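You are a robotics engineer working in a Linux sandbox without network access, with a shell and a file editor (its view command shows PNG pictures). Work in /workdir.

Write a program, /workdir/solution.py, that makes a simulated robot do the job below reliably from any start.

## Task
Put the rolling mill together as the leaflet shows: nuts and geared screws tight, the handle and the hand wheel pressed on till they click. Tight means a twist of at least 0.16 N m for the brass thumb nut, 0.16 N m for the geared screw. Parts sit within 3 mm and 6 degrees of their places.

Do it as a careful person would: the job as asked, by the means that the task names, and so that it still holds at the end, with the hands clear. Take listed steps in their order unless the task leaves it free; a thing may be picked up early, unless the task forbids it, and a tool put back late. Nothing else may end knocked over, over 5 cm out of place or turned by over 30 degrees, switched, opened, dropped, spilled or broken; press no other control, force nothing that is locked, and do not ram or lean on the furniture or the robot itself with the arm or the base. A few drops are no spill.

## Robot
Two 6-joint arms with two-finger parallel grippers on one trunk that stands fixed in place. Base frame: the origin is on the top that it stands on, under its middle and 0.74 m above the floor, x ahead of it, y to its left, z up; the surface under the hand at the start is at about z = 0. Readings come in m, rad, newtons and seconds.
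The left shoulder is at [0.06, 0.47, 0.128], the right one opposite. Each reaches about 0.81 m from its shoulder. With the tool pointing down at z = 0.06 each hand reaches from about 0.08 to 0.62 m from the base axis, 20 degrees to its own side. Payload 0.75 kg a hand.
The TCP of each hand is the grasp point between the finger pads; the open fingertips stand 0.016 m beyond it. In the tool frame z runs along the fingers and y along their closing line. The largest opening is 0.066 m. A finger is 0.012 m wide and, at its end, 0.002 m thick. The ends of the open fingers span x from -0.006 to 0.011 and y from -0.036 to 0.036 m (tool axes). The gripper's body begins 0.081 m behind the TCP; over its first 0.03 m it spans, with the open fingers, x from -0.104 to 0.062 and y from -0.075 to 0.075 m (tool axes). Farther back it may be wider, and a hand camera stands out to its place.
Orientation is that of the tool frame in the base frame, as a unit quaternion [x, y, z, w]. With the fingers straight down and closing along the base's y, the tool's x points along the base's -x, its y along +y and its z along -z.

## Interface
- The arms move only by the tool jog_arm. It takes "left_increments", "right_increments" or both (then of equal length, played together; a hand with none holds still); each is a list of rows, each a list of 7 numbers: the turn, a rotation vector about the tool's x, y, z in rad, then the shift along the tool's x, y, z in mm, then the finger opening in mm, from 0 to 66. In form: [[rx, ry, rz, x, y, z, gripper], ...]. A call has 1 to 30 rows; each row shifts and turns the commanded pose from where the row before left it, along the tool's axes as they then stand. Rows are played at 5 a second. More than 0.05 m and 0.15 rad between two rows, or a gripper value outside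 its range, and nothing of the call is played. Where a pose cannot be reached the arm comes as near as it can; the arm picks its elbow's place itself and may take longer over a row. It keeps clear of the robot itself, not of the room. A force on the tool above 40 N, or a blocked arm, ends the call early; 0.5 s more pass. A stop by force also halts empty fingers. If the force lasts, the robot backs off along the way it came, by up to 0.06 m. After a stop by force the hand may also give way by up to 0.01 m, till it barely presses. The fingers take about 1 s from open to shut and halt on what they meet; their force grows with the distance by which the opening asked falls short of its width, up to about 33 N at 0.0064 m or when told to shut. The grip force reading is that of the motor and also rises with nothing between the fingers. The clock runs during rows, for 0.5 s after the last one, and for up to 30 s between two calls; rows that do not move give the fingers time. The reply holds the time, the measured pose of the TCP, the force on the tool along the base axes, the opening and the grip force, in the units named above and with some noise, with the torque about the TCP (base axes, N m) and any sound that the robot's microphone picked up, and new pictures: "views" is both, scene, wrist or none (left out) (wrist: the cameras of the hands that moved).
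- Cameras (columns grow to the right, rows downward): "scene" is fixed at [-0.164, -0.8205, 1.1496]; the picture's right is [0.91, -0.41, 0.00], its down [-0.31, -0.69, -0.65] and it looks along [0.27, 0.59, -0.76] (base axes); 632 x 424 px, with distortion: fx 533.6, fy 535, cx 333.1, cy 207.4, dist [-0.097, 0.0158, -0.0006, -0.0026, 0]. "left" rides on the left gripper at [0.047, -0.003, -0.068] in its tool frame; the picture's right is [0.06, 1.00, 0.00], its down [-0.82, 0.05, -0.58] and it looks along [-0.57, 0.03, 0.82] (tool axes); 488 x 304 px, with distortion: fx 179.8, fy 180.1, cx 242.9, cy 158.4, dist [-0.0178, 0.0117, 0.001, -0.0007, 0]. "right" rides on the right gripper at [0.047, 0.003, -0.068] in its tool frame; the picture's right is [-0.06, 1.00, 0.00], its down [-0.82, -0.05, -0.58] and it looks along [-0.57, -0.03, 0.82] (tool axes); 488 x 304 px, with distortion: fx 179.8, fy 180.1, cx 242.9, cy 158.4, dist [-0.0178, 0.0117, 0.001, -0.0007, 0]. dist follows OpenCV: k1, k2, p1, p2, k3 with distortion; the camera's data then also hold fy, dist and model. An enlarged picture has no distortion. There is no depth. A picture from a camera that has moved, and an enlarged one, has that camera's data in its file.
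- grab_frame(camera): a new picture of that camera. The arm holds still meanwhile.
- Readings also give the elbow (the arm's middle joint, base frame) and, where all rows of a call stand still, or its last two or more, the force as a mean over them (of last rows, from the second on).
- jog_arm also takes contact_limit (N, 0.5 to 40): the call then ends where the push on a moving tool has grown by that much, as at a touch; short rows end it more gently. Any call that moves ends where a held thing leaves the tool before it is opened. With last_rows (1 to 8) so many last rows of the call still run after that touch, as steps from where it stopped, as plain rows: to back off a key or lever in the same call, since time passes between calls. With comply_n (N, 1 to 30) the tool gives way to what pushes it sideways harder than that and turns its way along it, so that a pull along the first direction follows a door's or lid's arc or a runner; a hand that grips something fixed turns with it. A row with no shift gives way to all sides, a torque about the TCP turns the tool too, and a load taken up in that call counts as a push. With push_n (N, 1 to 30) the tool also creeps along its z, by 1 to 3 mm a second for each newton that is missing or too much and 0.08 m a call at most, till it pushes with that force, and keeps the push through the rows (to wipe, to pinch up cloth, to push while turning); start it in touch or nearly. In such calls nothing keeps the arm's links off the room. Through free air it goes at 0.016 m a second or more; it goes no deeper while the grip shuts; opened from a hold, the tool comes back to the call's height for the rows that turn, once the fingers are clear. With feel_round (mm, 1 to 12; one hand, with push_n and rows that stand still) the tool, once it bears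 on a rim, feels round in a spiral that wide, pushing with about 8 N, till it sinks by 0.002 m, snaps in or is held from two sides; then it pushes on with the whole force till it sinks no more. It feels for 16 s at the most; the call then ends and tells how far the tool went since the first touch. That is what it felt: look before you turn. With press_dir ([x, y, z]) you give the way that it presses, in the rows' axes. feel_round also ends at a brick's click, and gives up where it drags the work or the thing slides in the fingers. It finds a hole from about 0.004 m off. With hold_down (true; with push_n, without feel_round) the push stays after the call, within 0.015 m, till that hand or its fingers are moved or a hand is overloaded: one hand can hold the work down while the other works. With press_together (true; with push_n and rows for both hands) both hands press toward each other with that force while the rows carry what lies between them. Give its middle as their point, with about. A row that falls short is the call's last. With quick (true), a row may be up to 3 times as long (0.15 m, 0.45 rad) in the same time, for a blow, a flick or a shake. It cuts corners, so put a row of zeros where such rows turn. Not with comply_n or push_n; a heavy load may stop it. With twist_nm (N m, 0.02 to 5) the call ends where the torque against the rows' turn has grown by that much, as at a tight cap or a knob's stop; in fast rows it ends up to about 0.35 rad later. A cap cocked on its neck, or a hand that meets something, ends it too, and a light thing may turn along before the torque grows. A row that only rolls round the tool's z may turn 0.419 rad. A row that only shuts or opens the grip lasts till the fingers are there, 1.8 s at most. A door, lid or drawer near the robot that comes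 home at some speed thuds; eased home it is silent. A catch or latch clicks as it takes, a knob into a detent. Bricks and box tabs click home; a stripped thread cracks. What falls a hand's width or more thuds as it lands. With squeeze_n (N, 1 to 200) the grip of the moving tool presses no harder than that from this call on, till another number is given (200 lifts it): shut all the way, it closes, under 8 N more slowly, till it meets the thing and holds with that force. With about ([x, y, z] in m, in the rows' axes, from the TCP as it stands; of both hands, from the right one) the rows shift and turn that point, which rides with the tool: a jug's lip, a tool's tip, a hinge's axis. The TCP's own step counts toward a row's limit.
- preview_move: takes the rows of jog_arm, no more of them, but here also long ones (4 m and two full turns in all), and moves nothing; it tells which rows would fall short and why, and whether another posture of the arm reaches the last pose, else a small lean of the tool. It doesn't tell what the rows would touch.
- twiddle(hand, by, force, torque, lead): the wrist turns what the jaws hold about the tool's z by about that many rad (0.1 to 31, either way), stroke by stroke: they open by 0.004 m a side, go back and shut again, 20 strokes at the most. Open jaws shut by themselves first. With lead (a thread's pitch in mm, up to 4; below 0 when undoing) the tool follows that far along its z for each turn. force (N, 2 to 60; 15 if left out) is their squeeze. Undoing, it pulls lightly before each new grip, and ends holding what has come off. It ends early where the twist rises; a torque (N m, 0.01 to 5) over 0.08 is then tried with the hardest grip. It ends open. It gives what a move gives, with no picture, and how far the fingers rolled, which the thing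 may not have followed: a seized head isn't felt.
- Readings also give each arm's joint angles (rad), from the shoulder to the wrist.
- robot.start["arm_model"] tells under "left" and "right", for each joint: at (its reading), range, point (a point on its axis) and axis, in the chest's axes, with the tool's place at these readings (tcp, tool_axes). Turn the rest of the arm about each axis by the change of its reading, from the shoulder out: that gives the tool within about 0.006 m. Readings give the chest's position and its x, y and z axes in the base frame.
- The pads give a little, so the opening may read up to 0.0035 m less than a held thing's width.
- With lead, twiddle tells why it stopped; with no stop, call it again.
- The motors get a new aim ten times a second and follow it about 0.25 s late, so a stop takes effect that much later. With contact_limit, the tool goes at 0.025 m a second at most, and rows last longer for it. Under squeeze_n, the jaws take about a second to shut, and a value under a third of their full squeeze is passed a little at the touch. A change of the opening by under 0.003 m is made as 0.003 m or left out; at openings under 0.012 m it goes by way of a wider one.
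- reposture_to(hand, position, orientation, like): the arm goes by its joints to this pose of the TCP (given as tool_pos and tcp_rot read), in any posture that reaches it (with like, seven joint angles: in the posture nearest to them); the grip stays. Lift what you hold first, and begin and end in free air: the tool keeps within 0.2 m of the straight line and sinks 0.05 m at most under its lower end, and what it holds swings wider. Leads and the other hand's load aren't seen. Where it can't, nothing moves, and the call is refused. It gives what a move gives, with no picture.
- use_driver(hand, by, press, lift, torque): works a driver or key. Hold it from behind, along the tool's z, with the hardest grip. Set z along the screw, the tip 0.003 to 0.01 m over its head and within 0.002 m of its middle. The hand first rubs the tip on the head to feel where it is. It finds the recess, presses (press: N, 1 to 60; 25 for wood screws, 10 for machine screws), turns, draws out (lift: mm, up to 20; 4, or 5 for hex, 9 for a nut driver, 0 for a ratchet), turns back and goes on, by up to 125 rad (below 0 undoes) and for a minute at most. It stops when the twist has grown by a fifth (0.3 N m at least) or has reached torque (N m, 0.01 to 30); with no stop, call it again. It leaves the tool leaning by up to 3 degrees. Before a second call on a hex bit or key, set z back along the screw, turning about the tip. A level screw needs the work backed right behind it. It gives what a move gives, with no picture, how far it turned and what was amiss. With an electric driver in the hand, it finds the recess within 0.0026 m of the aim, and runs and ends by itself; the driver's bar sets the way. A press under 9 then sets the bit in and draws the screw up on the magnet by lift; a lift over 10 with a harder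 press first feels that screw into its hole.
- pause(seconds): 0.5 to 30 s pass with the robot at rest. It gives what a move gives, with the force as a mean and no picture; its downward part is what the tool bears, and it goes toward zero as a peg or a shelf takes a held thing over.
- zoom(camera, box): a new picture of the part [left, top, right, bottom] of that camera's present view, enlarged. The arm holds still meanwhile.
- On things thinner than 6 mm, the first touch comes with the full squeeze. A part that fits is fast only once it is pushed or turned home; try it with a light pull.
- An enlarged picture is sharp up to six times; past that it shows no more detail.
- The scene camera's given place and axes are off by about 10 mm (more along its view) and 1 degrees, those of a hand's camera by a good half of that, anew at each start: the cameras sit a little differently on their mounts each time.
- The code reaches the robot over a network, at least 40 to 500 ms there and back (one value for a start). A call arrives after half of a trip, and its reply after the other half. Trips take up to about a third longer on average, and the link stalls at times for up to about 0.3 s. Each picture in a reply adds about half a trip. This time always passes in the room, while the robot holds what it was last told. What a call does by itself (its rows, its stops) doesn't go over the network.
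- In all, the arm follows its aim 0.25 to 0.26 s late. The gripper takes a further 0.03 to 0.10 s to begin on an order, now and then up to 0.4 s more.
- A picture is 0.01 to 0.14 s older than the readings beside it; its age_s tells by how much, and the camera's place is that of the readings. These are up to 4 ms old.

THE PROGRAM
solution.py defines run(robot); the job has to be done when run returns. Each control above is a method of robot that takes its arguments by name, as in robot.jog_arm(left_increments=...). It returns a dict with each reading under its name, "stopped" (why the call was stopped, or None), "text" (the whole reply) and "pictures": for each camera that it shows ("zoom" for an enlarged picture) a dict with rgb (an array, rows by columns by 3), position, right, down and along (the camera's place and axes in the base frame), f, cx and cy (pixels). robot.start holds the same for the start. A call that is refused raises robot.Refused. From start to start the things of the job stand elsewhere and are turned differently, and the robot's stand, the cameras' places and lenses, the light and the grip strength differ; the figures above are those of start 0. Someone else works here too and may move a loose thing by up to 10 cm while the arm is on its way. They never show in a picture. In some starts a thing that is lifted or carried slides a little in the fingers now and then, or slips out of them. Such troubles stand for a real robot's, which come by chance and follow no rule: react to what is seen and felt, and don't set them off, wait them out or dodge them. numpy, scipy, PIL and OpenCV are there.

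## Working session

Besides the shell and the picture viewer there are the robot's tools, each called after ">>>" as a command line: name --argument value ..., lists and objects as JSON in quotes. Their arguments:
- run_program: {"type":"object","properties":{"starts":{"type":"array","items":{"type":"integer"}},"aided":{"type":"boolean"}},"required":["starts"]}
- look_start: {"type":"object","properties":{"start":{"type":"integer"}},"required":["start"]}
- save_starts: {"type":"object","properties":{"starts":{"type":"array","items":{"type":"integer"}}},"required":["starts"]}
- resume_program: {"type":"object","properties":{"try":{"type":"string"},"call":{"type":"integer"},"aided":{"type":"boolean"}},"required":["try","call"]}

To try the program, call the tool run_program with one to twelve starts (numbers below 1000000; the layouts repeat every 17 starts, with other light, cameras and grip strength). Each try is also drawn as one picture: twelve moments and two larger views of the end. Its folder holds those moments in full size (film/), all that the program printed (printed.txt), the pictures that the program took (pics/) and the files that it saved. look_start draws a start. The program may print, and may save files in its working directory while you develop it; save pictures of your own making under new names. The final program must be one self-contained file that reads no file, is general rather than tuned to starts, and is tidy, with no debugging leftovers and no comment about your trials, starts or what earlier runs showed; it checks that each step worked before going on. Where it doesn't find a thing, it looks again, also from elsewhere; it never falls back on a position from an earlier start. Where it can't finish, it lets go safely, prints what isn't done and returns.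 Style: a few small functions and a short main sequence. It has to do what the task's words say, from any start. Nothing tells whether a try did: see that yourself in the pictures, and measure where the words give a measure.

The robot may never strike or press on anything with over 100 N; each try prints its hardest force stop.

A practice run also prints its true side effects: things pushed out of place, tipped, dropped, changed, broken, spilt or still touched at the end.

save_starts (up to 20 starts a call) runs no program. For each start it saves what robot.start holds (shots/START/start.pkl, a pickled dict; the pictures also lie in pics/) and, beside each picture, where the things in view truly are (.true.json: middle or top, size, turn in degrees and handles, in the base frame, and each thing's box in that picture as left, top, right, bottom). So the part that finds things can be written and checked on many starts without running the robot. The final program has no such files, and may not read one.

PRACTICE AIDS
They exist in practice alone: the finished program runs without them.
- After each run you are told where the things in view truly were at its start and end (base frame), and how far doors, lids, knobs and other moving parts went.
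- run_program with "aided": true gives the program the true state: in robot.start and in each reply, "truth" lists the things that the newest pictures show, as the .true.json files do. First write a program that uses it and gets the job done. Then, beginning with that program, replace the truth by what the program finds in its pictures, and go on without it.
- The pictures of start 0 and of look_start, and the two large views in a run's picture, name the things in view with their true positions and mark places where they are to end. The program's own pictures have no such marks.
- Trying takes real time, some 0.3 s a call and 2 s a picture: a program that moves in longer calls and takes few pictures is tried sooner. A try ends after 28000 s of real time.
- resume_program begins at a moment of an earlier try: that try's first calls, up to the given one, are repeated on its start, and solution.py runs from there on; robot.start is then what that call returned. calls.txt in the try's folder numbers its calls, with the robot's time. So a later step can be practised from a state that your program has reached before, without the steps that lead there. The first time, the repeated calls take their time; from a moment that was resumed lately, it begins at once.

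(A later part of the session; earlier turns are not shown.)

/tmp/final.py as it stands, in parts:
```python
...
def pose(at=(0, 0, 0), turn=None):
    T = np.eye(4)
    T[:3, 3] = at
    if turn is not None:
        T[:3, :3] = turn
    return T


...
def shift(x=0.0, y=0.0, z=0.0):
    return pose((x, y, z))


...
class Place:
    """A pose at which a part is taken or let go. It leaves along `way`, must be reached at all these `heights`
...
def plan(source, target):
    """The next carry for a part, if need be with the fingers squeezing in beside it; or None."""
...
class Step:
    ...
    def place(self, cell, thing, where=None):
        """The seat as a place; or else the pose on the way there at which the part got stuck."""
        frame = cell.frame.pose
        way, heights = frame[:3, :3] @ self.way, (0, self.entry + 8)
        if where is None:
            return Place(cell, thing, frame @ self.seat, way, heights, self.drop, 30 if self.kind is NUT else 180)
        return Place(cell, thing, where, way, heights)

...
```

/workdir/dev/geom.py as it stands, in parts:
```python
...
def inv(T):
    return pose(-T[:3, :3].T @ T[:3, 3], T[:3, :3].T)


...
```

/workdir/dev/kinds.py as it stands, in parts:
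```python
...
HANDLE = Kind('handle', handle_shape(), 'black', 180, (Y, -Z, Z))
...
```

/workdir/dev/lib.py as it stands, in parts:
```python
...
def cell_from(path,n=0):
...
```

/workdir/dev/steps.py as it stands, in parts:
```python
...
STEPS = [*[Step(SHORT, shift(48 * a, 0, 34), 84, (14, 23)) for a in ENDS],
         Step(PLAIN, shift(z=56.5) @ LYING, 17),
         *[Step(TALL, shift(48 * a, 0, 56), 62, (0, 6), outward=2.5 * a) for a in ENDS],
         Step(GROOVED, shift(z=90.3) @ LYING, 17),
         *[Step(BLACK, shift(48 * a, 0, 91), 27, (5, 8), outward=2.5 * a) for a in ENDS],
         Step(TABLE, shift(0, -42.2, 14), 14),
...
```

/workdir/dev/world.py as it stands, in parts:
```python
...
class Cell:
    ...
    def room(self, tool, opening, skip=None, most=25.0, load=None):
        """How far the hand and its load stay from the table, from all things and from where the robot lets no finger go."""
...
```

```bash
cd /workdir/dev; cat arm.py main.py; grep -an "PLAN handle" -A45 ../runs/029_start83/out.txt | head -150
```

```text
# ---------------------------------------------------------------- moving an arm

MOUNTS = {1: nudge(np.r_[47, -3, -68, np.radians([-28.05, -26.41, 83.61])]),
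          -1: nudge(np.r_[47, 3, -68, np.radians([-26.82, -28.51, 90.24])])}
DOWN = pose(turn=np.diag([-1.0, 1.0, -1.0]))
STRETCH, OPEN = 597.0, 66.0
HAND_CORNERS = np.array([[x, y, z, 1] for x, z, reach in ((-104, -92, 22), (62, -55, 13), (-25, -81, 75), (25, -81, 75), (0, -260, 45))
                         for y in (-reach, reach)], float)


class Mishap(Exception):
    """Something did not go as planned."""


class Slip(Mishap):
    """A part has left the fingers."""


class Arm:
    """One arm. `q` are the joint readings, `errors` its joint offsets and the step that its camera is off by, `slack` how
    far the command leads the joints, `hold` the width of what is held and `rear` the room behind the shoulder."""

    def __init__(self, robot, name):
        self.robot, self.name, self.side = robot, name, 1 if name == 'left' else -1
        self.errors, self.slack, self.opening, self.parked = np.zeros(12), np.zeros(6), OPEN, False
        self.held, self.hold, self.rear, self.bumps, self.clicked, self.played = None, 0.0, 200.0, 0, False, np.eye(4)
        self.note(robot.start)

    def note(self, reply):
        """Take in the readings of a reply; the tool's pose is read more finely than the joints are."""
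        get = lambda key: np.array(reply[f'{self.name}_{key}'], float)
        q = get('joint angles')[[0, 1, 3, 4, 5, 6]]
        read = pose(1000 * get('tool_pos'), Rotation.from_quat(get('tcp_rot')).as_matrix())
        weight = np.array([12, 12, 12, 1500, 1500, 1500.0])
        J = weight[:, None] * jacobian(q, self.side)
        self.q = q + np.linalg.solve(J.T @ J + 1000 ** 2 * np.eye(6), J.T @ (weight * step_of(inv(forward(q, self.side)[0]) @ read)))
        self.force, self.width, self.reply = get('ft_force'), 1000 * float(get('grip_width')), reply
        self.twist = -get('wrist_torque') @ read[:3, 2]
        heard = str(reply.get('heard'))
        self.clicked = (self.clicked or 'snap' in heard or 'click' in heard) and 'pop' not in heard
        return reply

    @property
    def tool(self):
        return forward(self.q + self.errors[:6], self.side)[0]

    @property
    def mount(self):
        return MOUNTS[self.side] @ nudge(self.errors[6:])

    @property
    def camera(self):
        return self.tool @ self.mount

    def joints(self, T):
        return backward(T, self.side)[0] - self.errors[:6]

    def reaches(self, T):
        """Whether the arm can take these poses, clear of its limits and without leaning far out backwards."""
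        q, far = backward(T, self.side)
        q = q - self.errors[:6]
        behind = -300 * np.sin(q[..., 1])
        return ((q > LOW) & (q < HIGH)).all(-1) & (far < STRETCH) & (q[..., 4] > 0.25) & (np.abs(q[..., 0]) < 2.0) & \
            (np.abs(q[..., 3]) < 2.0) & (behind * np.sin(q[..., 0]) < self.rear) & (behind < 200)

    def effort(self, T):
        """A cost of these poses: for leaning, for stretching and for twisting the wrist."""
        q, far = backward(T, self.side)
        cost = (np.arccos(np.clip(-T[..., 2, 2], -1, 1)) / 0.6) ** 2 + (np.maximum(far - 570, 0) / 25) ** 2 + (q[..., 5] / 2.6) ** 4
        return np.where(self.reaches(T), cost + 0.3 * q[..., 3] ** 2, np.inf)

    def eased(self, T):
        """The pose, leaned about the tool point in the arm's own plane as little as it takes to reach it."""
        across = np.cross(Z, unit((T[:3, 3] - shoulder(self.side)) * [1, 1, 0]))
        leans = np.array(sorted(np.arange(-60, 61, 3), key=abs))
        poses = np.tile(T, (len(leans), 1, 1))
        poses[:, :3, :3] = Rotation.from_rotvec(np.outer(np.radians(leans), across)).as_matrix() @ T[:3, :3]
        return poses[self.reaches(poses).argmax()]

    def softness(self, q):
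        """How far each joint sags at q, and how far its friction lets it rest from its command."""
        T, elbow = forward(q, self.side)
        wrist = T[:3, 3] - HAND * T[:3, 2] - shoulder(self.side)
        wrist, elbow = np.array([wrist, elbow - shoulder(self.side)]) @ unit(wrist * [1, 1, 0]) / 1000
        return np.array([[0, 34 * wrist + 22 * elbow, 30 * (wrist - elbow), 0, 0, 0], [2.3, 1 + 27 * wrist, 7, 2.2, 3, 3]]) / 1000

    def aim(self, q):
        """The command under which the soft joints rest at q."""
        return forward(q + self.slack - self.softness(q)[0], self.side)[0]

    def rows(self, path):
        rows, last, aim = [], self.q, self.aim(self.q)
        for q in path:
            band = self.softness(q)[1]
            self.slack = np.clip(self.slack + 10 * (q - last), -band, band)
            step = step_of(inv(aim) @ self.aim(q))
            parts = int(max(np.linalg.norm(step[:3]) / 48, np.linalg.norm(step[3:]) / 0.145)) + 1
            for k in range(parts):
                back = nudge(step * k / parts)[:3, :3].T
                rows.append([*step[3:] / parts, *back @ step[:3] / parts])
            last, aim = q, self.aim(q)
        return rows

    def jog(self, rows, **options):
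        """Play rows of turns and shifts; whether one of the options stopped them."""
        self.played = chained(self.played, rows)
        rows = [[float(v) for v in row] + [float(np.clip(self.opening, 0, OPEN))] for row in rows]
        for first in range(0, len(rows), 30):
            stopped = self.note(self.robot.jog_arm(**{self.name + '_increments': rows[first:first + 30]}, **options))['stopped']
            if stopped or {'push_n', 'comply_n'} & set(options):
                self.slack = np.zeros(6)
            if self.held and self.width < self.hold - 4:
                raise Slip(f'the {self.held.kind.name} slipped out of the fingers')
            if stopped and not {'contact_limit', 'push_n', 'twist_nm', 'comply_n'} & set(options):
                self.bumps += 1
                raise Mishap(f'the {self.name} arm was stopped: {stopped}')
            if stopped:
                return True
        return False

    def follow(self, path, touching=False, **options):
        """Go through these joint angles. Where the arm rests short of them in free air, its sag was misjudged."""
        stopped = self.jog(self.rows(path) + [np.zeros(6)], **options)
        if not stopped:
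            band = np.inf if touching else self.softness(self.q)[1]
            self.slack = np.clip(self.slack + path[-1] - self.q, -band, band)
        return stopped

    def line(self, goal, pace=25.0, start=None):
        """Joint angles, row by row, along a straight line that begins and ends gently."""
        start = self.tool if start is None else start
        turn = Rotation.from_matrix(start[:3, :3].T @ goal[:3, :3]).as_rotvec()
        n = int(max(np.linalg.norm(goal[:3, 3] - start[:3, 3]) / pace, np.linalg.norm(turn) / 0.1) * 1.4) + 2
        return self.joints(np.array([pose(start[:3, 3] + s * (goal[:3, 3] - start[:3, 3]), start[:3, :3] @ cv2.Rodrigues(s * turn)[0])
                                     for s in gently(n)]))

    def go(self, goal, within=2.0, tries=2, pace=25.0, **options):
        """Move in a straight line, and again while the arm rests too far off; whether it was stopped."""
        for _ in range(tries):
            stopped = self.follow(self.line(goal, pace), **options)
            if stopped or self.off(goal) < within:
                break
        return stopped

    def off(self, goal):
        step = step_of(inv(goal) @ self.tool)
        return np.linalg.norm(step * [1, 1, 0.5, 40, 40, 40])

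    def sweep(self, start, goal, pace=40.0):
        """Joint angles, row by row, with all joints turning evenly."""
        a, b = self.joints(start), self.joints(goal)
        n = int(max(np.abs((b - a)[:3]).max() * 450 / pace, np.abs(b - a).max() / 0.2, angle_between(start, goal) / 7.5) * 1.2) + 3
        return a + np.outer(gently(n), b - a)

    def play(self, rows, **options):
        """Play rows as they are, keeping track of how far the command leads the joints; whether they were stopped."""
        command = chained(self.aim(self.q), rows)
        stopped = self.jog(rows, **options)
        if not stopped:
            self.slack = backward(command, self.side)[0] + self.softness(self.q)[0] - self.q
        return stopped

    def settle(self):
        """Take back the lead of the command, so that the joints do not creep on."""
        ahead, self.slack = self.aim(self.q), np.zeros(6)
        self.jog([np.roll(step_of(inv(ahead) @ self.aim(self.q)), 3)])

    def adjust(self, goal):
        """A short move, after which the command leads the joints no more than it did before."""
        start, slack, self.played = self.tool, self.slack, np.eye(4)
        if not self.go(goal, within=1.2, tries=3, pace=6, contact_limit=20):
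            self.jog([np.roll(step_of(inv(start @ self.played) @ self.tool), 3)])
            self.slack = slack

    def grip(self, opening, rest=1, **options):
        self.opening = opening
        self.play([np.zeros(6)] * rest, **options)

    def roll(self, turn, pace, **options):
        """Turn the hand about its own axis, by at most `pace` rad a row; whether it was stopped."""
        n = int(abs(turn) / pace) + 1
        return self.play([[0, 0, turn / n, 0, 0, 0]] * n, **options)

    def push(self, force, way, rows=2, **options):
        """Press along a direction of the base frame."""
        self.jog([np.zeros(6)] * rows, push_n=force, press_dir=[float(v) for v in way @ self.tool[:3, :3]], **options)

    def relax(self):
        """Take the command back till the hand hardly pushes, so that it does not spring when it comes free."""
        for _ in range(6):
            if np.linalg.norm(self.force) > 5:
                self.jog([np.r_[0, 0, 0, 0.3 * self.force @ self.tool[:3, :3]], np.zeros(6), np.zeros(6)])
                say('  relax', self.force, self.tool[:3, 3])

    def zoom(self, box):
        """An enlarged picture of at least the box (left, top, right, bottom) in the camera's pixels."""
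        half = np.clip(max(box[2] - box[0], (box[3] - box[1]) * 488 / 304) / 2, 41, 243) * np.array([1, 304 / 488])
        middle = np.clip([(box[0] + box[2]) / 2, (box[1] + box[3]) / 2], half, [488, 304] - half)
        reply = self.robot.zoom(camera=self.name, box=[int(round(v)) for v in (*middle - half, *middle + half)])
        return View(reply['pictures']['zoom'], self)

    def zoom_on(self, points, margin=8):
        """An enlarged picture that holds these points, given in the camera's axes."""
        pixels = np.clip([243, 158] + 180 * points[:, :2] / np.maximum(points[:, 2:], 20), 0, [488, 304])
        return self.zoom([*pixels.min(0) - margin, *pixels.max(0) + margin])

    def fingers(self):
        """The fingers as a thing that may hide others from the camera."""
        return jaw_shape(self.width), inv(self.mount)


def chained(T, rows):
    """The pose to which rows of turns and shifts lead."""
    return functools.reduce(lambda last, row: last @ nudge(np.roll(row, 3)), rows, T)


def gently(n):
    """n shares of a way, the last being 1, with small steps at both ends."""
    steps = np.minimum(np.minimum(np.arange(n) + 0.7, np.arange(n)[::-1] + 0.4), 2.5)
    return np.cumsum(steps) / steps.sum()


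def angle_between(A, B):
    return np.degrees(np.linalg.norm(step_of(inv(A) @ B)[3:]))




def wind_up(cell):
    """Lay down whatever is still held and take both hands out of the way."""
    for arm in sorted(cell.arms, key=lambda each: each.parked):
        with contextlib.suppress(Mishap):
            if arm.held:
                lay_aside(cell, arm)
        with contextlib.suppress(Mishap):
            get_clear(arm)
            cell.park(arm)


def run(robot):
    cell, steps = Cell(robot), list(STEPS)
    try:
        start_up(cell)
        while steps and install(cell, steps[0]):
            del steps[0]
    except Exception as trouble:
        say(traceback.format_exc()[-900:])
        print('Stopped:', trouble)
    wind_up(cell)
    print('Not done: ' + ', '.join(step.kind.name for step in steps) if steps else 'The rolling mill is put together.')
356:[775 1458s v199] PLAN handle [ 448. -285.   18.] right 7.1 w 17 tilt 15 75 drop 4.5 direct 
357-[777 1464s v200]   identify handle ('handle', 0.89, array([ 3.4 , -0.94,  0.28]), 90)
358-[780 1468s v201]   at part 0.73 [ 0.8  0.4  1.3  0.1 -0.1  0.2] [0.5 0.7 1.3]
359-[781 1469s v201]   gripped 16.8 of 17 force 32.7
360-[783 1472s v202]   in hand 0.72 16.8 [-0.   0.3  1.3 -0.3  0.4  0.2]
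361-[788 1484s v204]   look True mill 0.71 [ 1.4 -0.   1.7  0.1 -0.3 -0.1] load 0.7 [ 0.   0.1 -0.1 -0.3 -0.1 -0.1] [ 0.65  1.15 17.4 ]
362-[789 1487s v204]   near [ 1.61  0.07 10.13] 0.33
363-[790 1489s v204]   sink [0.11 0.9  4.67] to 3 [ 0.6 -2.7  4.7]
364-[795 1494s v206]      guesses [(0.38, [0.2, -0.1, -1.1]), (0.25, [-2.4, -0.0, 13.7]), (0.29, [-3.5, -0.5, -1.1]), (0.2, [-2.5, -0.2, -0.1]), (0.23, [0.5, -0.2, -1.0]), (0.26, [-0.0, -0.1, -1.1]), (0.25, [0.3, -0.2, -0.9]), (0.27, [0.2, -0.2, -0.9]), (0.23, [0.3, -0.4, -0.6]), (0.24, [0.3, -0.3, -0.6]), (0.27, [0.1, -0.4, -0.7]), (0.36, [0.2, -0.1, -1.2]), (0.36, [0.4, -0.1, -0.3]), (0.23, [0.3, -0.5, -0.4]), (0.24, [0.1, -0.4, -0.5]), (0.23, [0.1, -0.3, -0.8]), (0.23, [-2.9, -0.3, -0.2]), (0.22, [-0.2, -0.4, -0.9]), (0.24, [0.1, -0.1, -1.1]), (0.22, [0.1, -0.4, -0.8]), (0.17, [0.1, -0.0, -1.4])]
365-[798 1499s v208]      guesses [(0.27, [-0.0, -0.6, -1.0]), (0.21, [0.2, 0.5, 9.7]), (0.27, [0.4, -0.9, -0.2]), (0.22, [0.3, -0.2, -1.3]), (0.22, [0.3, -0.1, -1.5]), (0.23, [0.4, -0.2, -1.3]), (0.16, [-0.0, -0.2, 0.3]), (0.21, [-0.4, -0.3, -0.2]), (0.26, [0.0, -0.5, -1.3]), (0.24, [0.2, -0.5, -0.9]), (0.29, [-0.0, -0.5, -1.4]), (0.29, [0.1, -0.5, -1.2]), (0.29, [0.4, -0.6, -0.3]), (0.25, [0.1, -0.9, -5.6]), (0.26, [0.3, -0.6, -0.8]), (0.22, [0.3, -0.5, -1.0]), (0.22, [0.1, -0.4, -1.6]), (0.24, [0.3, -0.1, -1.6]), (0.27, [0.1, -0.3, -1.7]), (0.27, [0.1, -0.2, -1.9]), (0.28, [0.3, -0.4, -1.3])]
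366-[801 1504s v210]      guesses [(0.19, [0.8, -3.1, -0.6]), (0.28, [-0.0, -2.2, 14.5]), (0.19, [0.2, 0.1, 3.3]), (0.2, [0.0, -3.6, 2.1]), (0.15, [0.8, -2.4, -5.9]), (0.22, [0.8, -0.6, -1.9]), (0.25, [1.0, -0.9, -2.2]), (0.21, [0.3, 0.1, -2.3]), (0.21, [0.3, 0.4, -2.4]), (0.23, [-0.4, 0.6, 1.3]), (0.21, [0.1, 0.2, 0.6]), (0.22, [-0.1, -0.0, 0.9]), (0.18, [0.2, 0.4, -0.2]), (0.22, [1.4, -3.2, -5.5]), (0.22, [0.6, -0.2, -7.7]), (0.18, [0.0, -0.1, 1.0]), (0.24, [-0.3, -0.2, 1.4]), (0.2, [0.3, -0.0, -2.0]), (0.17, [0.6, 0.6, -6.5]), (0.21, [-0.3, -0.4, 1.5]), (0.15, [0.2, -2.9, -0.1])]
367-[801 1504s v210] MISHAP the handle is not in the mill [285.  -9. 295.]
368-[810 1526s v213]   identify handle ('handle', 0.93, array([ 0.02, -1.13,  0.77]), 90)
369-[810 1526s v213] search 0 [('handle', [385.0, 43.0, 9.0], 0.93, 90)]
370:[810 1526s v213] PLAN handle [385.  43.   9.] left 10.6 w 17 tilt 9 97 drop 4.5 direct 
371-[817 1543s v214]   at part 0.88 [ 0.3  1.3  1.1 -0.4  0.  -0.3] [ 3.4 -3.3 -1.7]
372-[818 1544s v214]   gripped 16.6 of 17 force 32.8
373-[820 1547s v215]   in hand 0.81 16.6 [ 0.4  1.1  1.8  3.3  0.6 -6.5]
374-[826 1563s v217]   look True mill 0.51 [ 0.6 -0.3  1.4  0.2  0.1 -0. ] load 0.81 [-0.1  0.2 -0.1  0.6 -0.3 -0.9] [-2.36  0.91 18.43]
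375-[827 1565s v217]   near [-0.57 -0.53 15.93] 0.43
376-[828 1567s v217]   near [ 0.34 -0.37 13.51] 0.18
377-[829 1569s v217]   sink [0.24 0.34 3.29] to 3 [ 0.3 -0.3  1. ]
378-[835 1582s v219]      guesses [(0.33, [0.8, 0.0, -1.6]), (0.25, [-3.4, -0.1, 13.0]), (0.33, [-0.4, -0.0, 3.0]), (0.3, [-0.4, 0.1, 2.2]), (0.28, [-0.8, -0.0, 2.1]), (0.26, [0.7, 0.0, -1.9]), (0.26, [0.2, 0.2, -1.6]), (0.23, [1.0, -0.0, -0.4]), (0.22, [0.3, -0.3, -0.4]), (0.28, [0.2, 0.2, -1.6]), (0.22, [0.5, -0.4, -0.6]), (0.31, [0.1, -0.4, -0.3]), (0.41, [0.3, -0.3, -0.9]), (0.24, [-0.2, -0.3, -0.2]), (0.27, [0.2, 0.2, -1.9]), (0.27, [0.2, -0.2, -1.1]), (0.21, [0.3, 0.1, -1.5]), (0.28, [0.4, 0.1, -1.5]), (0.23, [0.2, -0.3, -0.8]), (0.28, [0.3, 0.2, -1.7]), (0.21, [0.3, -0.2, -1.1])]
379-[838 1587s v221]      guesses [(0.32, [-0.1, 0.1, -0.7]), (0.28, [0.3, -0.1, 7.3]), (0.24, [0.1, -0.3, 4.0]), (0.29, [-0.3, -0.2, 0.3]), (0.29, [-0.3, -0.0, -0.2]), (0.28, [-0.3, 0.0, -0.3]), (0.29, [-0.2, 0.1, -0.6]), (0.26, [-0.4, -0.3, 0.4]), (0.24, [-0.2, 0.1, -0.8]), (0.25, [-0.2, 0.0, -0.5]), (0.24, [-0.2, 0.0, -0.4]), (0.27, [-0.4, -0.2, 0.4]), (0.33, [0.2, -0.1, -0.9]), (0.27, [0.0, -0.2, 0.3]), (0.29, [-0.2, -0.2, 0.4]), (0.32, [0.0, -0.1, -0.2]), (0.26, [0.1, -0.1, 0.3]), (0.27, [0.0, -0.3, -1.1]), (0.3, [-0.0, -0.2, -0.8]), (0.29, [-0.2, -0.0, -0.3]), (0.28, [-0.2, -0.1, -0.2])]
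380-[841 1592s v223]      guesses [(0.21, [-0.2, -3.7, 0.8]), (0.21, [-0.1, 0.5, 7.6]), (0.25, [-0.1, -2.6, 5.4]), (0.31, [-0.5, 0.2, 0.1]), (0.27, [-0.9, -0.1, -6.7]), (0.26, [-1.0, -0.1, -6.1]), (0.29, [-1.0, -0.2, -6.3]), (0.27, [-0.2, 0.0, -0.5]), (0.25, [-0.2, -0.0, -0.5]), (0.27, [-0.8, -0.3, -6.3]), (0.23, [-1.1, -3.5, -5.4]), (0.2, [-0.1, -0.0, -0.1]), (0.22, [0.1, -4.0, 4.7]), (0.22, [-0.2, 0.3, -0.4]), (0.23, [-0.3, -0.1, -0.4]), (0.25, [-0.2, -0.1, -0.6]), (0.29, [-0.3, 0.0, -0.4]), (0.28, [-1.0, -0.1, -6.5]), (0.29, [-1.0, -0.2, -5.9]), (0.26, [-0.2, 0.2, -0.6]), (0.32, [-0.9, -0.2, -6.5])]
381-[841 1592s v223] MISHAP the handle is not in the mill [288.  58. 294.]
382-[850 1630s v226]   identify handle None
383-[852 1632s v227]   identify handle None
384-[852 1632s v227] odd handle [([289.0, -176.0, 20.0], 0.0, 83), ([282.0, -160.0, 28.0], 0.76, 118), ([288.0, -169.0, 24.0], 0.0, 137), ([290.0, -182.0, 18.0], 0.67, 88), ([278.0, -185.0, 27.0], 0.68, 180)]
385-[852 1632s v227] search 0 []
386-[861 1686s v230]   identify handle None
387-[861 1686s v230] odd handle [([263.0, 127.0, 41.0], 0.66, 88), ([298.0, -153.0, 32.0], 0.0, 121), ([287.0, -186.0, 21.0], 0.68, 120), ([278.0, -184.0, 27.0], 0.62, 179), ([285.0, -173.0, 19.0], 0.57, 114)]
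388-[861 1686s v230] search 1 []
389-[923 1778s v260] odd handle [([240.0, 92.0, 37.0], 0.45, 107), ([239.0, 86.0, 16.0], 0.44, 76), ([243.0, 107.0, 47.0], 0.44, 93), ([238.0, 85.0, 24.0], 0.43, 60), ([239.0, 86.0, 13.0], 0.42, 62)]
390-[923 1778s v260] survey 1 [('hand wheel', [275.0, -320.0, 37.0], np.float64(0.8), 89)] missing ['handle']
391-[985 1894s v290] odd handle [([245.0, 94.0, 24.0], 0.46, 72), ([268.0, -332.0, 17.0], 0.43, 168), ([243.0, 88.0, 14.0], 0.41, 45), ([257.0, -334.0, 11.0], 0.41, 102), ([245.0, 93.0, 19.0], 0.3, 54)]
392-[985 1894s v290] survey 2 [('hand wheel', [273.0, -320.0, 37.0], np.float64(0.77), 91)] missing ['handle']
393-[1047 2010s v320] odd handle [([244.0, 86.0, 17.0], 0.48, 102), ([230.0, 85.0, 21.0], 0.4, 45), ([322.0, 115.0, 39.0], 0.4, 82), ([316.0, 109.0, 28.0], 0.36, 79), ([253.0, -334.0, 12.0], 0.0, 109)]
394-[1047 2010s v320] survey 3 [('hand wheel', [274.0, -320.0, 37.0], np.float64(0.78), 90)] missing ['handle']
395-[1047 2010s v320] none known
396-[1047 2010s v320] FAILED 18
397-[1047 2010s v320] checkpoint 18
398-[1047 2010s v320] cpu 204.0
399-[1051 2046s v320] END 0 0
```

```bash
cd /workdir/dev; cat lib.py t28.py; cat kinds.py | sed -n 1,80p; grep -n "HANDLE\|handle" parts.py kinds.py; ls ../runs/029_start83 | head -40
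```

```text
import re, pickle, sys, json, time, os
sys.path.insert(0,'/workdir/dev')
exec(open('/workdir/dev/devlib.py').read())
for _f in ('kinem','parts','kinds','arm','calib','survey','sight','grasp','world','steps','start','plan'):
    if os.path.exists(f'/workdir/dev/{_f}.py'): exec(compile(open(f'/workdir/dev/{_f}.py').read(),_f+'.py','exec'))
class FakeRobot:
    def __init__(s,n=0): s.start=pickle.load(open(f'/workdir/shots/{n}/start.pkl','rb'))
import glob
def rundir(n): return sorted(glob.glob(f'/workdir/runs/01[01]_start{n}' if n<15 else f'/workdir/runs/012_start{n}'))[-1]
def load(n,tags=None,d=None):
    d=d or rundir(n); L=pickle.load(open(d+'/log.pkl','rb')); st=pickle.load(open(d+'/extra.pkl','rb'))['state']
    out=[]
    for e in L:
        if tags and e['tag'] not in tags: continue
        er=st[:12] if e['side']==1 else st[12:24]
        a=Arm.__new__(Arm); a.side=e['side']; a.errors=er; a.q=e['q']; a.width=e['width']
        v=View(e['pic'],a); v.side=e['side']; v.tag=e['tag']; v.fingers=v.blockers([])[0]; out.append(v)
    return out,shift(*st[24:26])@spin(Z,np.degrees(st[26]))
def ortho(v,x,y,z,k=2,T=np.eye(4),grid=20):
    gx,gy=np.meshgrid(np.arange(x[0],x[1],1/k),np.arange(y[0],y[1],1/k),indexing='ij')
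    u=v.project(apply(inv(v.camera)@T,np.dstack([gx,gy,np.full_like(gx,z)]))).astype(np.float32)
    im=cv2.remap(v.rgb,u[...,0],u[...,1],cv2.INTER_CUBIC)
    if grid:
        for a in range(int(np.ceil(x[0]/grid))*grid,int(x[1]),grid):
            cv2.putText(im,str(a),(0,int((a-x[0])*k)+4),0,.35,(255,0,255),1)
            for b in range(int(np.ceil(y[0]/grid))*grid,int(y[1]),grid): cv2.circle(im,(int((b-y[0])*k),int((a-x[0])*k)),1,(255,0,255),-1)
        for b in range(int(np.ceil(y[0]/grid))*grid,int(y[1]),grid): cv2.putText(im,str(b),(int((b-y[0])*k)-12,9),0,.33,(255,0,255),1)
    return im
def truth(n):
    seen={}
    for f in glob.glob(f'/workdir/shots/{n}/pics/*.true.json'):
        for t in json.load(open(f))['things']: seen[t['name'],tuple(t['centre'])]=t
    return list(seen.values())
KK={k.name:k for k in PARTS+(FRAME,LEAFLET,ROLLER_BOARD,PARTS_BOARD,ROBOT,WALL,UNSEEN)}
def loadview(run,n):
    d=glob.glob(f'/workdir/runs/*{run.replace("_","_start")}')[0]; e=pickle.load(open(f'{d}/views/{n:03d}.pkl','rb'))
    a=Arm.__new__(Arm); a.side=e['side']; a.errors=e['errors']; a.q=e['q']; a.width=e['width']; a.held=None
    v=View(dict(rgb=cv2.imdecode(e['png'],1),f=e['f'],cx=e['cx'],cy=e['cy']),a); v.drawn=e['drawn']; v.things=[]
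    for name,T,seat,grip in e['world'] or []:
        v.things.append(Thing(KK[name],T)); v.things[-1].seat,v.things[-1].grip=seat,grip
    return v
def cell_from(path,n=0):
    c=pickle.load(open(path,'rb')); cell=Cell(FakeRobot(n)); cell.things=[]; cal=cell.calibration
    for name,T,seat,grip in c['world']:
        cell.things.append(Thing(KK[name],T)); cell.things[-1].seat,cell.things[-1].grip=seat,grip
    cal.state,cal.covariance=c['state'],c['cov']
    if cell.things[1].kind is not WALL: cell.things.insert(1, Thing(WALL, shift(y=590 if n in (4, 8) else 640)))
    if cell.things[2].kind is not WALL: cell.things.insert(2, Thing(WALL, shift(BACK_WALL, 400) @ spin(Z, -90)))
    cell.place_wall(cell.things[1].pose[1, 3])
    for a in cell.arms: a.errors=cal.state[cal.block(a)]
    cell.frame=[t for t in cell.things if t.kind is FRAME][0]; cell.boards=[t for t in cell.things if t.kind in (ROLLER_BOARD,PARTS_BOARD)]
    cell.rebuild_mill(); return cell
def say(*a): print(*a)
def dif(A, B):
    s = step_of(inv(A) @ B); return np.r_[s[:3], np.degrees(s[3:])].round(1)
from lib import *
f=open(glob.glob(f'/workdir/runs/*{sys.argv[1].replace("_","_start")}/jogs.pkl')[0],'rb'); a=sys.argv[2]; last=None
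np.set_printoptions(precision=2,suppress=True,linewidth=220)
while True:
    try: n,name,k,r=pickle.load(f)
    except EOFError: break
    T=pose(1000*np.array(r[a+'_tool_pos']),Rotation.from_quat(r[a+'_tcp_rot']).as_matrix())
    if int(sys.argv[3])<=n<=int(sys.argv[4]):
        rows=np.array(k.get(a+'_increments',[[0]*7]))[:,:6]
        C=chained(last,rows); print(n,'cmd',C[:3,3]-last[:3,3],np.degrees(Rotation.from_matrix(C[:3,:3]@last[:3,:3].T).as_rotvec()),'moved',T[:3,3]-last[:3,3],'z',T[:3,2],'y',T[:3,1],r['stopped'])
    last=T
# ---------------------------------------------------------------- the kinds of things

class Kind:
    """`turn` is the turn about z, in degrees, that leaves it looking the same (0: any), `downs` are the directions
    in which it may rest on a top, the usual one first, and `rough` is its look from afar."""

    def __init__(self, name, shape, colour, turn, downs=(-Z,), count=1, look=None, flips=False):
        self.name, self.shape, self.colour, self.turn, self.count = name, shape, colour, turn, count
        self.look, self.rough, self.flips = look or shape, shape, flips
        self.phases = np.arange(-1, 2) * 120 / look.teeth if look else (0,)
        self.rests = [self.grounded(down) for down in downs]

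    def grounded(self, down):
        """The pose in which the thing stands on z = 0 with this direction down and its middle over the origin."""
        T = pose(turn=Rotation.align_vectors([-Z], [down])[0].as_matrix())
        return shift(*-apply(T, self.shape.ball[0])[:2], -apply(T, self.shape.points)[:, 2].min()) @ T

    def short_of(self, rest, up):
        """A pose between a rest and the one with this direction up, from which the thing still topples into that rest."""
        points, side = apply(rest, self.shape.points), unit(rest[:3, :3] @ up * [-1, -1, 0])
        steady = np.degrees(np.arctan2((points[points[:, 2] < 1.5] @ side).max(), apply(rest, self.shape.ball[0])[2]))
        turn = spin(unit(np.cross(rest[2, :3], up)), min(22, 0.6 * steady, angle(rest[2, :3], up)))
        return self.grounded(-turn[:3, :3] @ rest[2, :3])

    def leanings(self):
        """Rests about 15 degrees apart, in all directions that look different."""
        return [self.grounded(spin(Z, turn)[:3, :3] @ spin(Y, tilt)[:3, :3] @ -Z) for tilt in range(0, 91 if self.flips else 181, 15)
                for turn in np.linspace(0, self.turn, max(1, round(self.turn / 17 * np.sin(np.radians(tilt)))), endpoint=False)]

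    def headings(self, rest, step):
        """The turns about the vertical that look different in this rest."""
        upright, level = abs(rest[2, 2]) > 0.999, abs(rest[2, 2]) < 0.01
        return np.arange(0, (self.turn or step) if upright else 180 if level and self.flips else 360, step)


class Thing:
    def __init__(self, kind, where):
        self.kind, self.pose, self.seat, self.grip = kind, where, None, None
        self.share, self.evidence, self.explains, self.sure = 0.0, -np.inf, 0.0, False

    @property
    def middle(self):
        return apply(self.pose, self.kind.shape.ball[0])


FRAME = Kind('frame', frame_shape(), 'blue', 360)
ROBOT = Kind('robot', robot_shape(), 'black', 360)
WALL = Kind('wall', wall_shape(), None, 360)
UNSEEN = Kind('unseen', unseen_shape(), None, 360)
LEAFLET = Kind('leaflet', leaflet_shape(), None, 360)
SHORT = Kind('short bearing', block_shape(22, False, True), 'brass', 180, (-Z, X, Y, Z), 2)
TALL = Kind('tall bearing', block_shape(35, True, True), 'brass', 180, (-Z, X, Y), 2, flips=True)
BLACK = Kind('pressure block', block_shape(18, True, False), 'black', 180, (-Z, X, Y, Z), 2)
PLAIN = Kind('plain roller', roller_shape((7, 32, 70), (4.9, 70, 88.5)), 'steel', 0, (X,))
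GROOVED = Kind('grooved roller', roller_shape((7, 32, 64)), 'steel', 0, (X,))
TABLE = Kind('feed table', table_shape(), 'steel', 180, (-Z, (0, 0.97, -0.25), (0.95, 0, -0.32), Z))
GUARD = Kind('gear guard', guard_shape(), 'brass', 360, (-Z, X, -X, (0, 0.98, 0.186), (0, -0.98, 0.186)))
BRIDGE = Kind('bridge', bridge_shape(), 'red', 180, (-Z, (0, 0.695, 0.72), (0.477, 0, 0.879)))
WASHER = Kind('washer', round_shape((8.8, 0, 2), hole=3.9), 'steel', 0, count=2, flips=True)
NUT = Kind('thumb nut', round_shape((8, 0, 3), (10.8, 3, 14), hole=3.1), 'brass', 0, (-Z, X, Z), 2)
SCREW = Kind('geared screw', round_shape((4.9, 0, 20), (7.9, 20, 40.5), (23.4, 40.5, 52)), 'black', 0, (-Z, (0.91, 0, -0.42), Z), 2,
             round_shape((4.9, 0.8, 20), (7.9, 20, 40.8), cog=(24, 22.2, 24.5, 40.8, 51.8)))
GEAR = Kind('brass gear', round_shape((23.4, 0, 12), (8.9, 12, 20), (4, 20, 30)), 'brass', 0, (-Z, (0.7, 0, 0.72)),
            look=round_shape((8.85, 11.8, 20), (3.95, 20, 29), cog=(24, 22.2, 24.5, 0.8, 11.8)))
HANDLE = Kind('handle', handle_shape(), 'black', 180, (Y, -Z, Z))
WHEEL = Kind('hand wheel', round_shape((9.5, 0, 10.3), (28, 10.3, 21.6), hole=5.3), 'black', 0, (X, Z, (0.48, 0, -0.88)),
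             look=round_shape((9.5, 0, 10.3), hole=5.3, cog=(18, 27.3, 28.7, 10.3, 21.6)))
PARTS = (SHORT, PLAIN, TALL, GROOVED, BLACK, TABLE, GUARD, BRIDGE, WASHER, NUT, SCREW, GEAR, HANDLE, WHEEL)


def twins(kind):
    """The kinds that look like this one from afar."""
    return (SHORT, TALL) if kind in (SHORT, TALL) else (kind,)


ROLLER_BOARD = Kind('roller board', board_shape(*[((x + a * 7, x + a * 14.2), (y - 5.7, y + 5.7), 32) for x in (39, 101)
                                                  for y in (-48, 48) for a in (-1, 1)]), None, 360)
PARTS_BOARD = Kind('parts board', board_shape(
    ((-124.8, -49.8), (11.6, 19), 16.8), ((-88.5, -81.5), (-38.2, -31.2), 17), ((-14, 14), (-15, 110.4), 30.6),
    ((76, 101), (-100.7, -75.5), 23), ((-111.5, -61.3), (-107.7, -102.3), 16.5), ((-111.5, -61.3), (-90, -84.6), 16.5)), None, 360)
parts.py:106:def handle_shape():
kinds.py:65:HANDLE = Kind('handle', handle_shape(), 'black', 180, (Y, -Z, Z))
kinds.py:68:PARTS = (SHORT, PLAIN, TALL, GROOVED, BLACK, TABLE, GUARD, BRIDGE, WASHER, NUT, SCREW, GEAR, HANDLE, WHEEL)
kinds.py:86:           (PARTS_BOARD, HANDLE, shift(-85, -34.7, 9)), *[(PARTS_BOARD, TABLE, shift(88.5, -88, 9) @ spin(Z, turn)) for turn in (0, 90)],
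calls.txt
cp_0.pkl
cp_1.pkl
cp_10.pkl
cp_11.pkl
cp_12.pkl
cp_13.pkl
cp_14.pkl
cp_15.pkl
cp_16.pkl
cp_17.pkl
cp_18.pkl
cp_2.pkl
cp_3.pkl
cp_4.pkl
cp_5.pkl
cp_6.pkl
cp_7.pkl
cp_8.pkl
cp_9.pkl
cp_start.pkl
film
film.png
jogs.pkl
out.txt
pics
printed.txt
solution.py
views
```

```bash
cd /workdir/dev; grep -ah "PLAN handle" ../runs/02[4-9]_start*/out.txt | cut -c1-140 | tail -60
```

```text
[981 1957s v237] PLAN handle [ 260. -265.   24.] right 1.3 w 17 tilt 22 22 drop 4.5 direct
[998 1988s v242] PLAN handle [ 269. -139.   18.] right 7.8 w 17 tilt 15 75 drop 4.5 direct
[1196 2716s v417] PLAN handle [ 476. -348.   18.] right 8.6 w 17 tilt 15 76 drop 4.5 direct
[1214 2755s v422] PLAN handle [ 553. -366.   13.] right 1.0 w 17 tilt 15 15 drop 4.5 direct
[775 1948s v234] PLAN handle [ 486. -415.   13.] right 9.3 w 11.8 tilt 7 90 drop 4.5 direct
[797 2023s v241] PLAN handle [ 674. -424.   17.] right 7.0 w 11.8 tilt 59 38 drop 0.0 [103.62 -86.04   8.5 ]
[800 2063s v242] PLAN handle [ 697. -421.   15.] right 4.4 w 17 tilt 45 45 drop 0.0 [173.96   6.38   8.5 ]
[818 2107s v245] PLAN handle [185.  -0.   8.] left 9.5 w 11.8 tilt 8 90 drop 4.5 direct
[1080 2305s v364] PLAN handle [ 377. -382.    9.] right 10.2 w 11.8 tilt 1 90 drop 4.5 direct
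[1041 2300s v282] PLAN handle [462. -62.   9.] right 7.2 w 17 tilt 15 75 drop 4.5 direct
[1517 2680s v445] PLAN handle [ 270. -373.   14.] right 8.5 w 17 tilt 41 75 drop 4.5 direct
[1538 2718s v450] PLAN handle [ 195. -271.   15.] right 4.5 w 17 tilt 40 30 drop 0.0 [133.62 -11.04   8.5 ]
[1546 2740s v453] PLAN handle [ 382. -199.   38.] right 10.7 w 17 tilt 66 75 drop 4.5 direct
[1559 2810s v458] PLAN handle [320. -51.  26.] right 10.9 w 11.8 tilt 38 90 drop 4.5 direct
[1567 2849s v461] PLAN handle [202.  45.  19.] left 9.4 w 17 tilt 35 75 drop 4.5 direct
[926 1756s v245] PLAN handle [174.  -1.   9.] left 10.4 w 17 tilt 7 97 drop 4.5 direct 
[798 1684s v208] PLAN handle [ 144. -191.    9.] right 6.9 w 17 tilt 15 75 drop 4.5 direct 
[785 1464s v201] PLAN handle [ 539. -224.    8.] right 7.0 w 17 tilt 15 75 drop 4.5 direct 
[869 1570s v209] PLAN handle [ 336. -455.    8.] right 7.0 w 17 tilt 15 75 drop 4.5 direct 
[856 1923s v222] PLAN handle [ 474. -345.   18.] right 8.4 w 17 tilt 15 75 drop 4.5 direct 
[1155 2276s v338] PLAN handle [162. -16.   8.] right 7.9 w 17 tilt 8 83 drop 4.5 direct 
[856 1656s v229] PLAN handle [ 334. -297.   18.] right 6.7 w 17 tilt 15 75 drop 4.5 direct 
[791 1433s v204] PLAN handle [ 168. -218.    9.] right 7.2 w 17 tilt 15 75 drop 4.5 direct 
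[818 1605s v203] PLAN handle [ 488. -332.   13.] right 7.4 w 17 tilt 14 75 drop 4.5 direct 
[919 1817s v225] PLAN handle [173.  -0.   9.] left 10.7 w 17 tilt 7 98 drop 4.5 direct 
[857 1720s v227] PLAN handle [ 335. -456.    9.] right 6.9 w 17 tilt 15 75 drop 4.5 direct 
[869 1746s v207] PLAN handle [ 183. -169.   14.] right 6.6 w 17 tilt 12 75 drop 4.5 direct 
[849 1488s v206] PLAN handle [ 375. -381.    8.] right 10.2 w 11.8 tilt 1 90 drop 4.5 direct 
[830 1472s v206] PLAN handle [ 336. -455.    9.] right 7.0 w 17 tilt 15 75 drop 4.5 direct 
[895 1634s v221] PLAN handle [ 150. -195.    9.] right 7.2 w 17 tilt 15 75 drop 4.5 direct 
[838 1495s v206] PLAN handle [463. -62.   8.] right 7.3 w 17 tilt 15 75 drop 4.5 direct 
[913 1668s v225] PLAN handle [180. -29.  13.] right 5.7 w 17 tilt 46 45 drop 0.0 [173.96   6.38   8.5 ] 
[928 1698s v228] PLAN handle [185.  -0.   8.] right 7.9 w 17 tilt 8 83 drop 4.5 direct 
[775 1458s v199] PLAN handle [ 448. -285.   18.] right 7.1 w 17 tilt 15 75 drop 4.5 direct 
[810 1526s v213] PLAN handle [385.  43.   9.] left 10.6 w 17 tilt 9 97 drop 4.5 direct 
```

```bash
cd /workdir/dev; export OMP_NUM_THREADS=1 OPENBLAS_NUM_THREADS=1; sed -n 100,112p parts.py; grep -n "def hand_shape" -A22 parts.py; grep -n "def gap" -A22 shape.py; python t28.py 029_83 right 788 795; python t28.py 029_83 left 828 834; python t28.py 029_72 right 780 870 | head -0; cat > t32.py <<'E'
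from lib import *
np.set_printoptions(precision=1,suppress=True,linewidth=200)
cell=cell_from('/workdir/runs/029_start83/cp_17.pkl')
step=STEPS[18]; thing=[t for t in cell.things if t.kind is HANDLE][0]
carry=plan(Place(cell,thing,thing.pose),step.place(cell,thing)); arm=carry.arm
tool=carry.put[1]; print(carry.put[2:],tool)
for dz in (-1,0,1,2):
  thing.pose=shift(z=dz)@tool@inv(carry.grasp.tool)
  for w in (-tool[:3,2],Z):
    print(dz,[round(cell.room(pose(w*h)@shift(z=dz)@tool,carry.put[2],most=2),1) for h in (0,6,12,20,30,35)])
E
python t32.py
```

```text
def roller_shape(*ends):
    return round_shape((16.6, -76.7, -65.6), (7, -65.6, -32), (16, -32, 32), *ends, pitch=1.5)


def handle_shape():
    s = round_shape((8.5, 0, 25.5))
    s.ring(np.zeros(3), 4.2)
    for a in (-1, 1):
        s.rod(5.9, (a * 6, a * 35.8), 0, at=(0, 0, 19))
    return s

184:def hand_shape(opening):
185-    """The whole hand in the tool's axes, for keeping it clear of things."""
186-    s = Shape(3.0)
187-    s.solids = list(finger_shape(opening, edges=False).solids)
188-    for a in (-1, 1):
189-        s.box((-25, 25), (a * (opening / 2 + 6), a * (opening / 2 + 25)), (-81, -50))
190-        for x, y in itertools.product(((-1, -0.356), (9, 0.2)), ((0, 0.1), (1.7, 0.451))):
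191-            s.path(*[(x[0] + x[1] * h, a * (opening / 2 + y[0] + y[1] * min(h, 50)), 16 - h) for h in (-1.5, 50, 66)])
192-    s.pitch = 7.0
193-    s.box((-25, 25), (-75, 75), (-111, -72))
194-    s.box((-108, -25), (-23, 23), (-140, -92))
195-    s.box((35, 62), (-13, 13), (-111, -55))
196-    s.box((-32, 32), (-38, 38), (-230, -111))
197-    return s
198-
199-
87:    def gap(self, other, T, most=30.0):
88-        """About how far another shape, standing at T, is from this one; below zero where they overlap."""
89-        ways = ((self, other, T), (other, self, inv(T)))
90-        for a, b, where in ways:
91-            middle = apply(where, b.ball[0])
92-            if np.linalg.norm(middle - np.clip(middle, *a.bounds)) > b.ball[1] + most:
93-                return most
94-        for a, b, where in ways:
95-            points = apply(where, b.skin)
96-            points = points[((points > a.bounds[0] - most - 2) & (points < a.bounds[1] + most + 2)).all(1)]
97-            if len(points):
98-                most = min(most, -float(a.depth(points).max()))
99-        return most
100-
101-    def hides(self, points, eye):
102-        """Which of the points the shape hides from the eye."""
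103-        planes, starts = self.stacked()
104-        near = points.astype(np.float32) @ planes[:, :3].T + planes[:, 3] + np.float32(0.08)
105-        fall = near - (planes[:, :3] @ eye + planes[:, 3]).astype(np.float32)
106-        cross = near / np.where(np.abs(fall) < 1e-6, np.float32(1e-6), fall)
107-        enter = np.maximum.reduceat(np.where(fall > -1e-6, cross, np.float32(0)), starts, axis=1)
108-        leave = np.minimum.reduceat(np.where(fall > -1e-6, np.float32(1), cross), starts, axis=1)
109-        return (np.maximum(enter, 0) < np.minimum(leave, 1)).any(1)
789 cmd [-1.22 -1.27 -6.85] [-0.45 -0.61 -0.18] moved [-1.2 -0.9 -7.3] z [ 0.96 -0.09 -0.28] y [ 0.07  0.99 -0.08] None
790 cmd [ -0.06   0.92 -10.42] [ 0.03 -0.01  0.27] moved [ 0.9  1.3 -5.5] z [ 0.96 -0.09 -0.27] y [ 0.07  0.99 -0.08] None
791 cmd [0. 0. 0.] [0. 0. 0.] moved [-0.4  0.1 -3. ] z [ 0.96 -0.09 -0.27] y [ 0.07  0.99 -0.08] None
792 cmd [ 0.74 -1.85 51.66] [ 1.97 -0.26  0.02] moved [ 0.2  0.2 30.6] z [ 0.96 -0.09 -0.27] y [ 0.07  0.99 -0.09] None
793 cmd [-61.81   4.25  62.88] [ 2.33 31.58  4.56] moved [-61.4   2.8  64.3] z [ 0.68 -0.   -0.73] y [-0.06  1.   -0.05] None
828 cmd [ 2.2  -0.06 -3.22] [-0.67  0.08  0.35] moved [ 0.2 -1.  -2.4] z [ 0.99 -0.07  0.15] y [-0.05 -0.99 -0.09] None
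829 cmd [  0.35   1.61 -13.58] [ 0.63 -0.12 -0.23] moved [  0.7  -0.3 -10.7] z [ 0.99 -0.07  0.15] y [-0.05 -0.99 -0.09] None
830 cmd [0. 0. 0.] [0. 0. 0.] moved [ 0.1  0.1 -0.4] z [ 0.99 -0.07  0.15] y [-0.05 -0.99 -0.09] None
831 cmd [-0.22  0.8  51.73] [-2.17 -0.27  0.24] moved [-0.3  1.6 35.1] z [ 0.99 -0.06  0.15] y [-0.05 -0.99 -0.09] None
832 cmd [-20.53  19.04 125.35] [-142.46   15.19   29.01] moved [-22.4  23.3 136.9] z [ 0.87  0.05 -0.48] y [0.27 0.77 0.58] None
833 cmd [-16.95  -2.35 -62.71] [-30.62   8.9   14.06] moved [-16.6  -7.1 -67.9] z [ 0.78 -0.03 -0.62] y [0.1  0.99 0.07] None
(33, np.float64(4.5)) [[ -0.3   0.1   1.  271.5]
 [  0.    1.   -0.1  26.5]
 [ -1.    0.   -0.3 181.6]
 [  0.    0.    0.    1. ]]
-1 [0.8, 2, -2.6, -9.9, -18.2, -22.2]
-1 [0.8, -3.9, -2.3, -4.7, 2, 2]
0 [0.8, 2, -2.6, -9.9, -18.2, -22.2]
0 [0.8, -3.9, -2.3, -4.7, 2, 2]
1 [0.8, 2, -2.6, -9.9, -18.2, -22.2]
1 [0.8, -3.9, -2.3, -4.7, 2, 2]
2 [0.8, 2, -2.6, -9.9, -18.2, -22.2]
2 [0.8, -3.9, -2.3, -4.7, 2, 2]
```

```bash
cd /workdir/dev; grep -n "def robot_shape" -A14 parts.py; ls ../runs/029_start83/film; cat kinem.py
```

```text
132:def robot_shape():
133-    """The trunk and the feet of both arms."""
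134-    s = Shape(6.0)
135-    s.rod(56, (0, 45))
136-    s.rod(32, (45, 260))
137-    for y in (-470, 470):
138-        s.rod(105, (0, 20), at=(60, y, 0))
139-        s.rod(63, (20, 80), at=(60, y, 0))
140-        s.rod(42, (80, 170), at=(60, y, 0))
141-    return s
142-
143-
144-def wall_shape():
145-    s = Shape(60.0)
146-    s.box((-200, 900), (0, 60), (0, 800))
00_0s.png
01_57s.png
02_110s.png
03_187s.png
04_306s.png
05_478s.png
06_748s.png
07_974s.png
08_1201s.png
09_1403s.png
10_1732s.png
11_2047s.png
# ---------------------------------------------------------------- the arms' kinematics

UPPER_ARM, FOREARM, HAND = np.array([59.55, 0, 300]), 300.0, 199.8
LOW = np.array([-3.0, -1.7, 0.2, -3.0, -1.8, -2.95])
HIGH = np.array([3.0, 1.2, 2.9, 3.0, 2.15, 2.95])


def turns(axis, angles):
    """Rotation matrices about the y axis (1) or the z axis (2)."""
    R = np.zeros(np.shape(angles) + (3, 3))
    a, b = (axis + 1) % 3, (axis + 2) % 3
    R[..., axis, axis], R[..., a, a], R[..., b, b] = 1, np.cos(angles), np.cos(angles)
    R[..., b, a], R[..., a, b] = np.sin(angles), -np.sin(angles)
    return R


def shoulder(side):
    return np.array([60.0, 470.0 * side, 128.0])


def forward(q, side):
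    """Tool poses and elbow places for joint angles; side is 1 for the left arm and -1 for the right."""
    q = np.moveaxis(np.asarray(q, float), -1, 0)
    upper = turns(2, -side * q[0]) @ turns(1, q[1])
    fore = upper @ turns(1, q[2])
    T = np.zeros(q.shape[1:] + (4, 4))
    T[..., :3, :3] = fore @ turns(2, -side * q[3]) @ turns(1, q[4]) @ turns(2, -side * q[5])
    elbow = shoulder(side) + upper @ UPPER_ARM
    T[..., :3, 3], T[..., 3, 3] = elbow + FOREARM * fore[..., 2] + HAND * T[..., :3, 2], 1
    return T, elbow


def backward(T, side):
    """Joint angles for tool poses (elbow up, wrist bent down), and how far the wrist is from the shoulder."""
    w = T[..., :3, 3] - HAND * T[..., :3, 2] - shoulder(side)
    upper, kink, far = np.linalg.norm(UPPER_ARM), np.arctan2(UPPER_ARM[0], UPPER_ARM[2]), np.linalg.norm(w, axis=-1)
    bend = np.arccos(np.clip((far ** 2 - upper ** 2 - FOREARM ** 2) / (2 * upper * FOREARM), -1, 1))
    heading = np.arctan2(w[..., 1], w[..., 0])
    lean = np.arctan2(np.hypot(w[..., 0], w[..., 1]), w[..., 2]) - np.arctan2(FOREARM * np.sin(bend), upper + FOREARM * np.cos(bend))
    R = np.swapaxes(turns(2, heading) @ turns(1, lean + bend), -1, -2) @ T[..., :3, :3]
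    return np.stack([-side * heading, lean - kink, bend + kink, -side * np.arctan2(R[..., 1, 2], R[..., 0, 2]),
                     np.arccos(np.clip(R[..., 2, 2], -1, 1)), -side * np.arctan2(R[..., 2, 1], -R[..., 2, 0])], -1), far


def jacobian(q, side):
    """The tool's step, in its own axes, for each radian of each joint."""
    T = forward(q + 1e-5 * np.vstack([np.zeros(6), np.eye(6)]), side)[0]
    D = inv(T[0]) @ T[1:]
    return np.c_[D[:, :3, 3], D[:, 2, 1], D[:, 0, 2], D[:, 1, 0]].T / 1e-5
```

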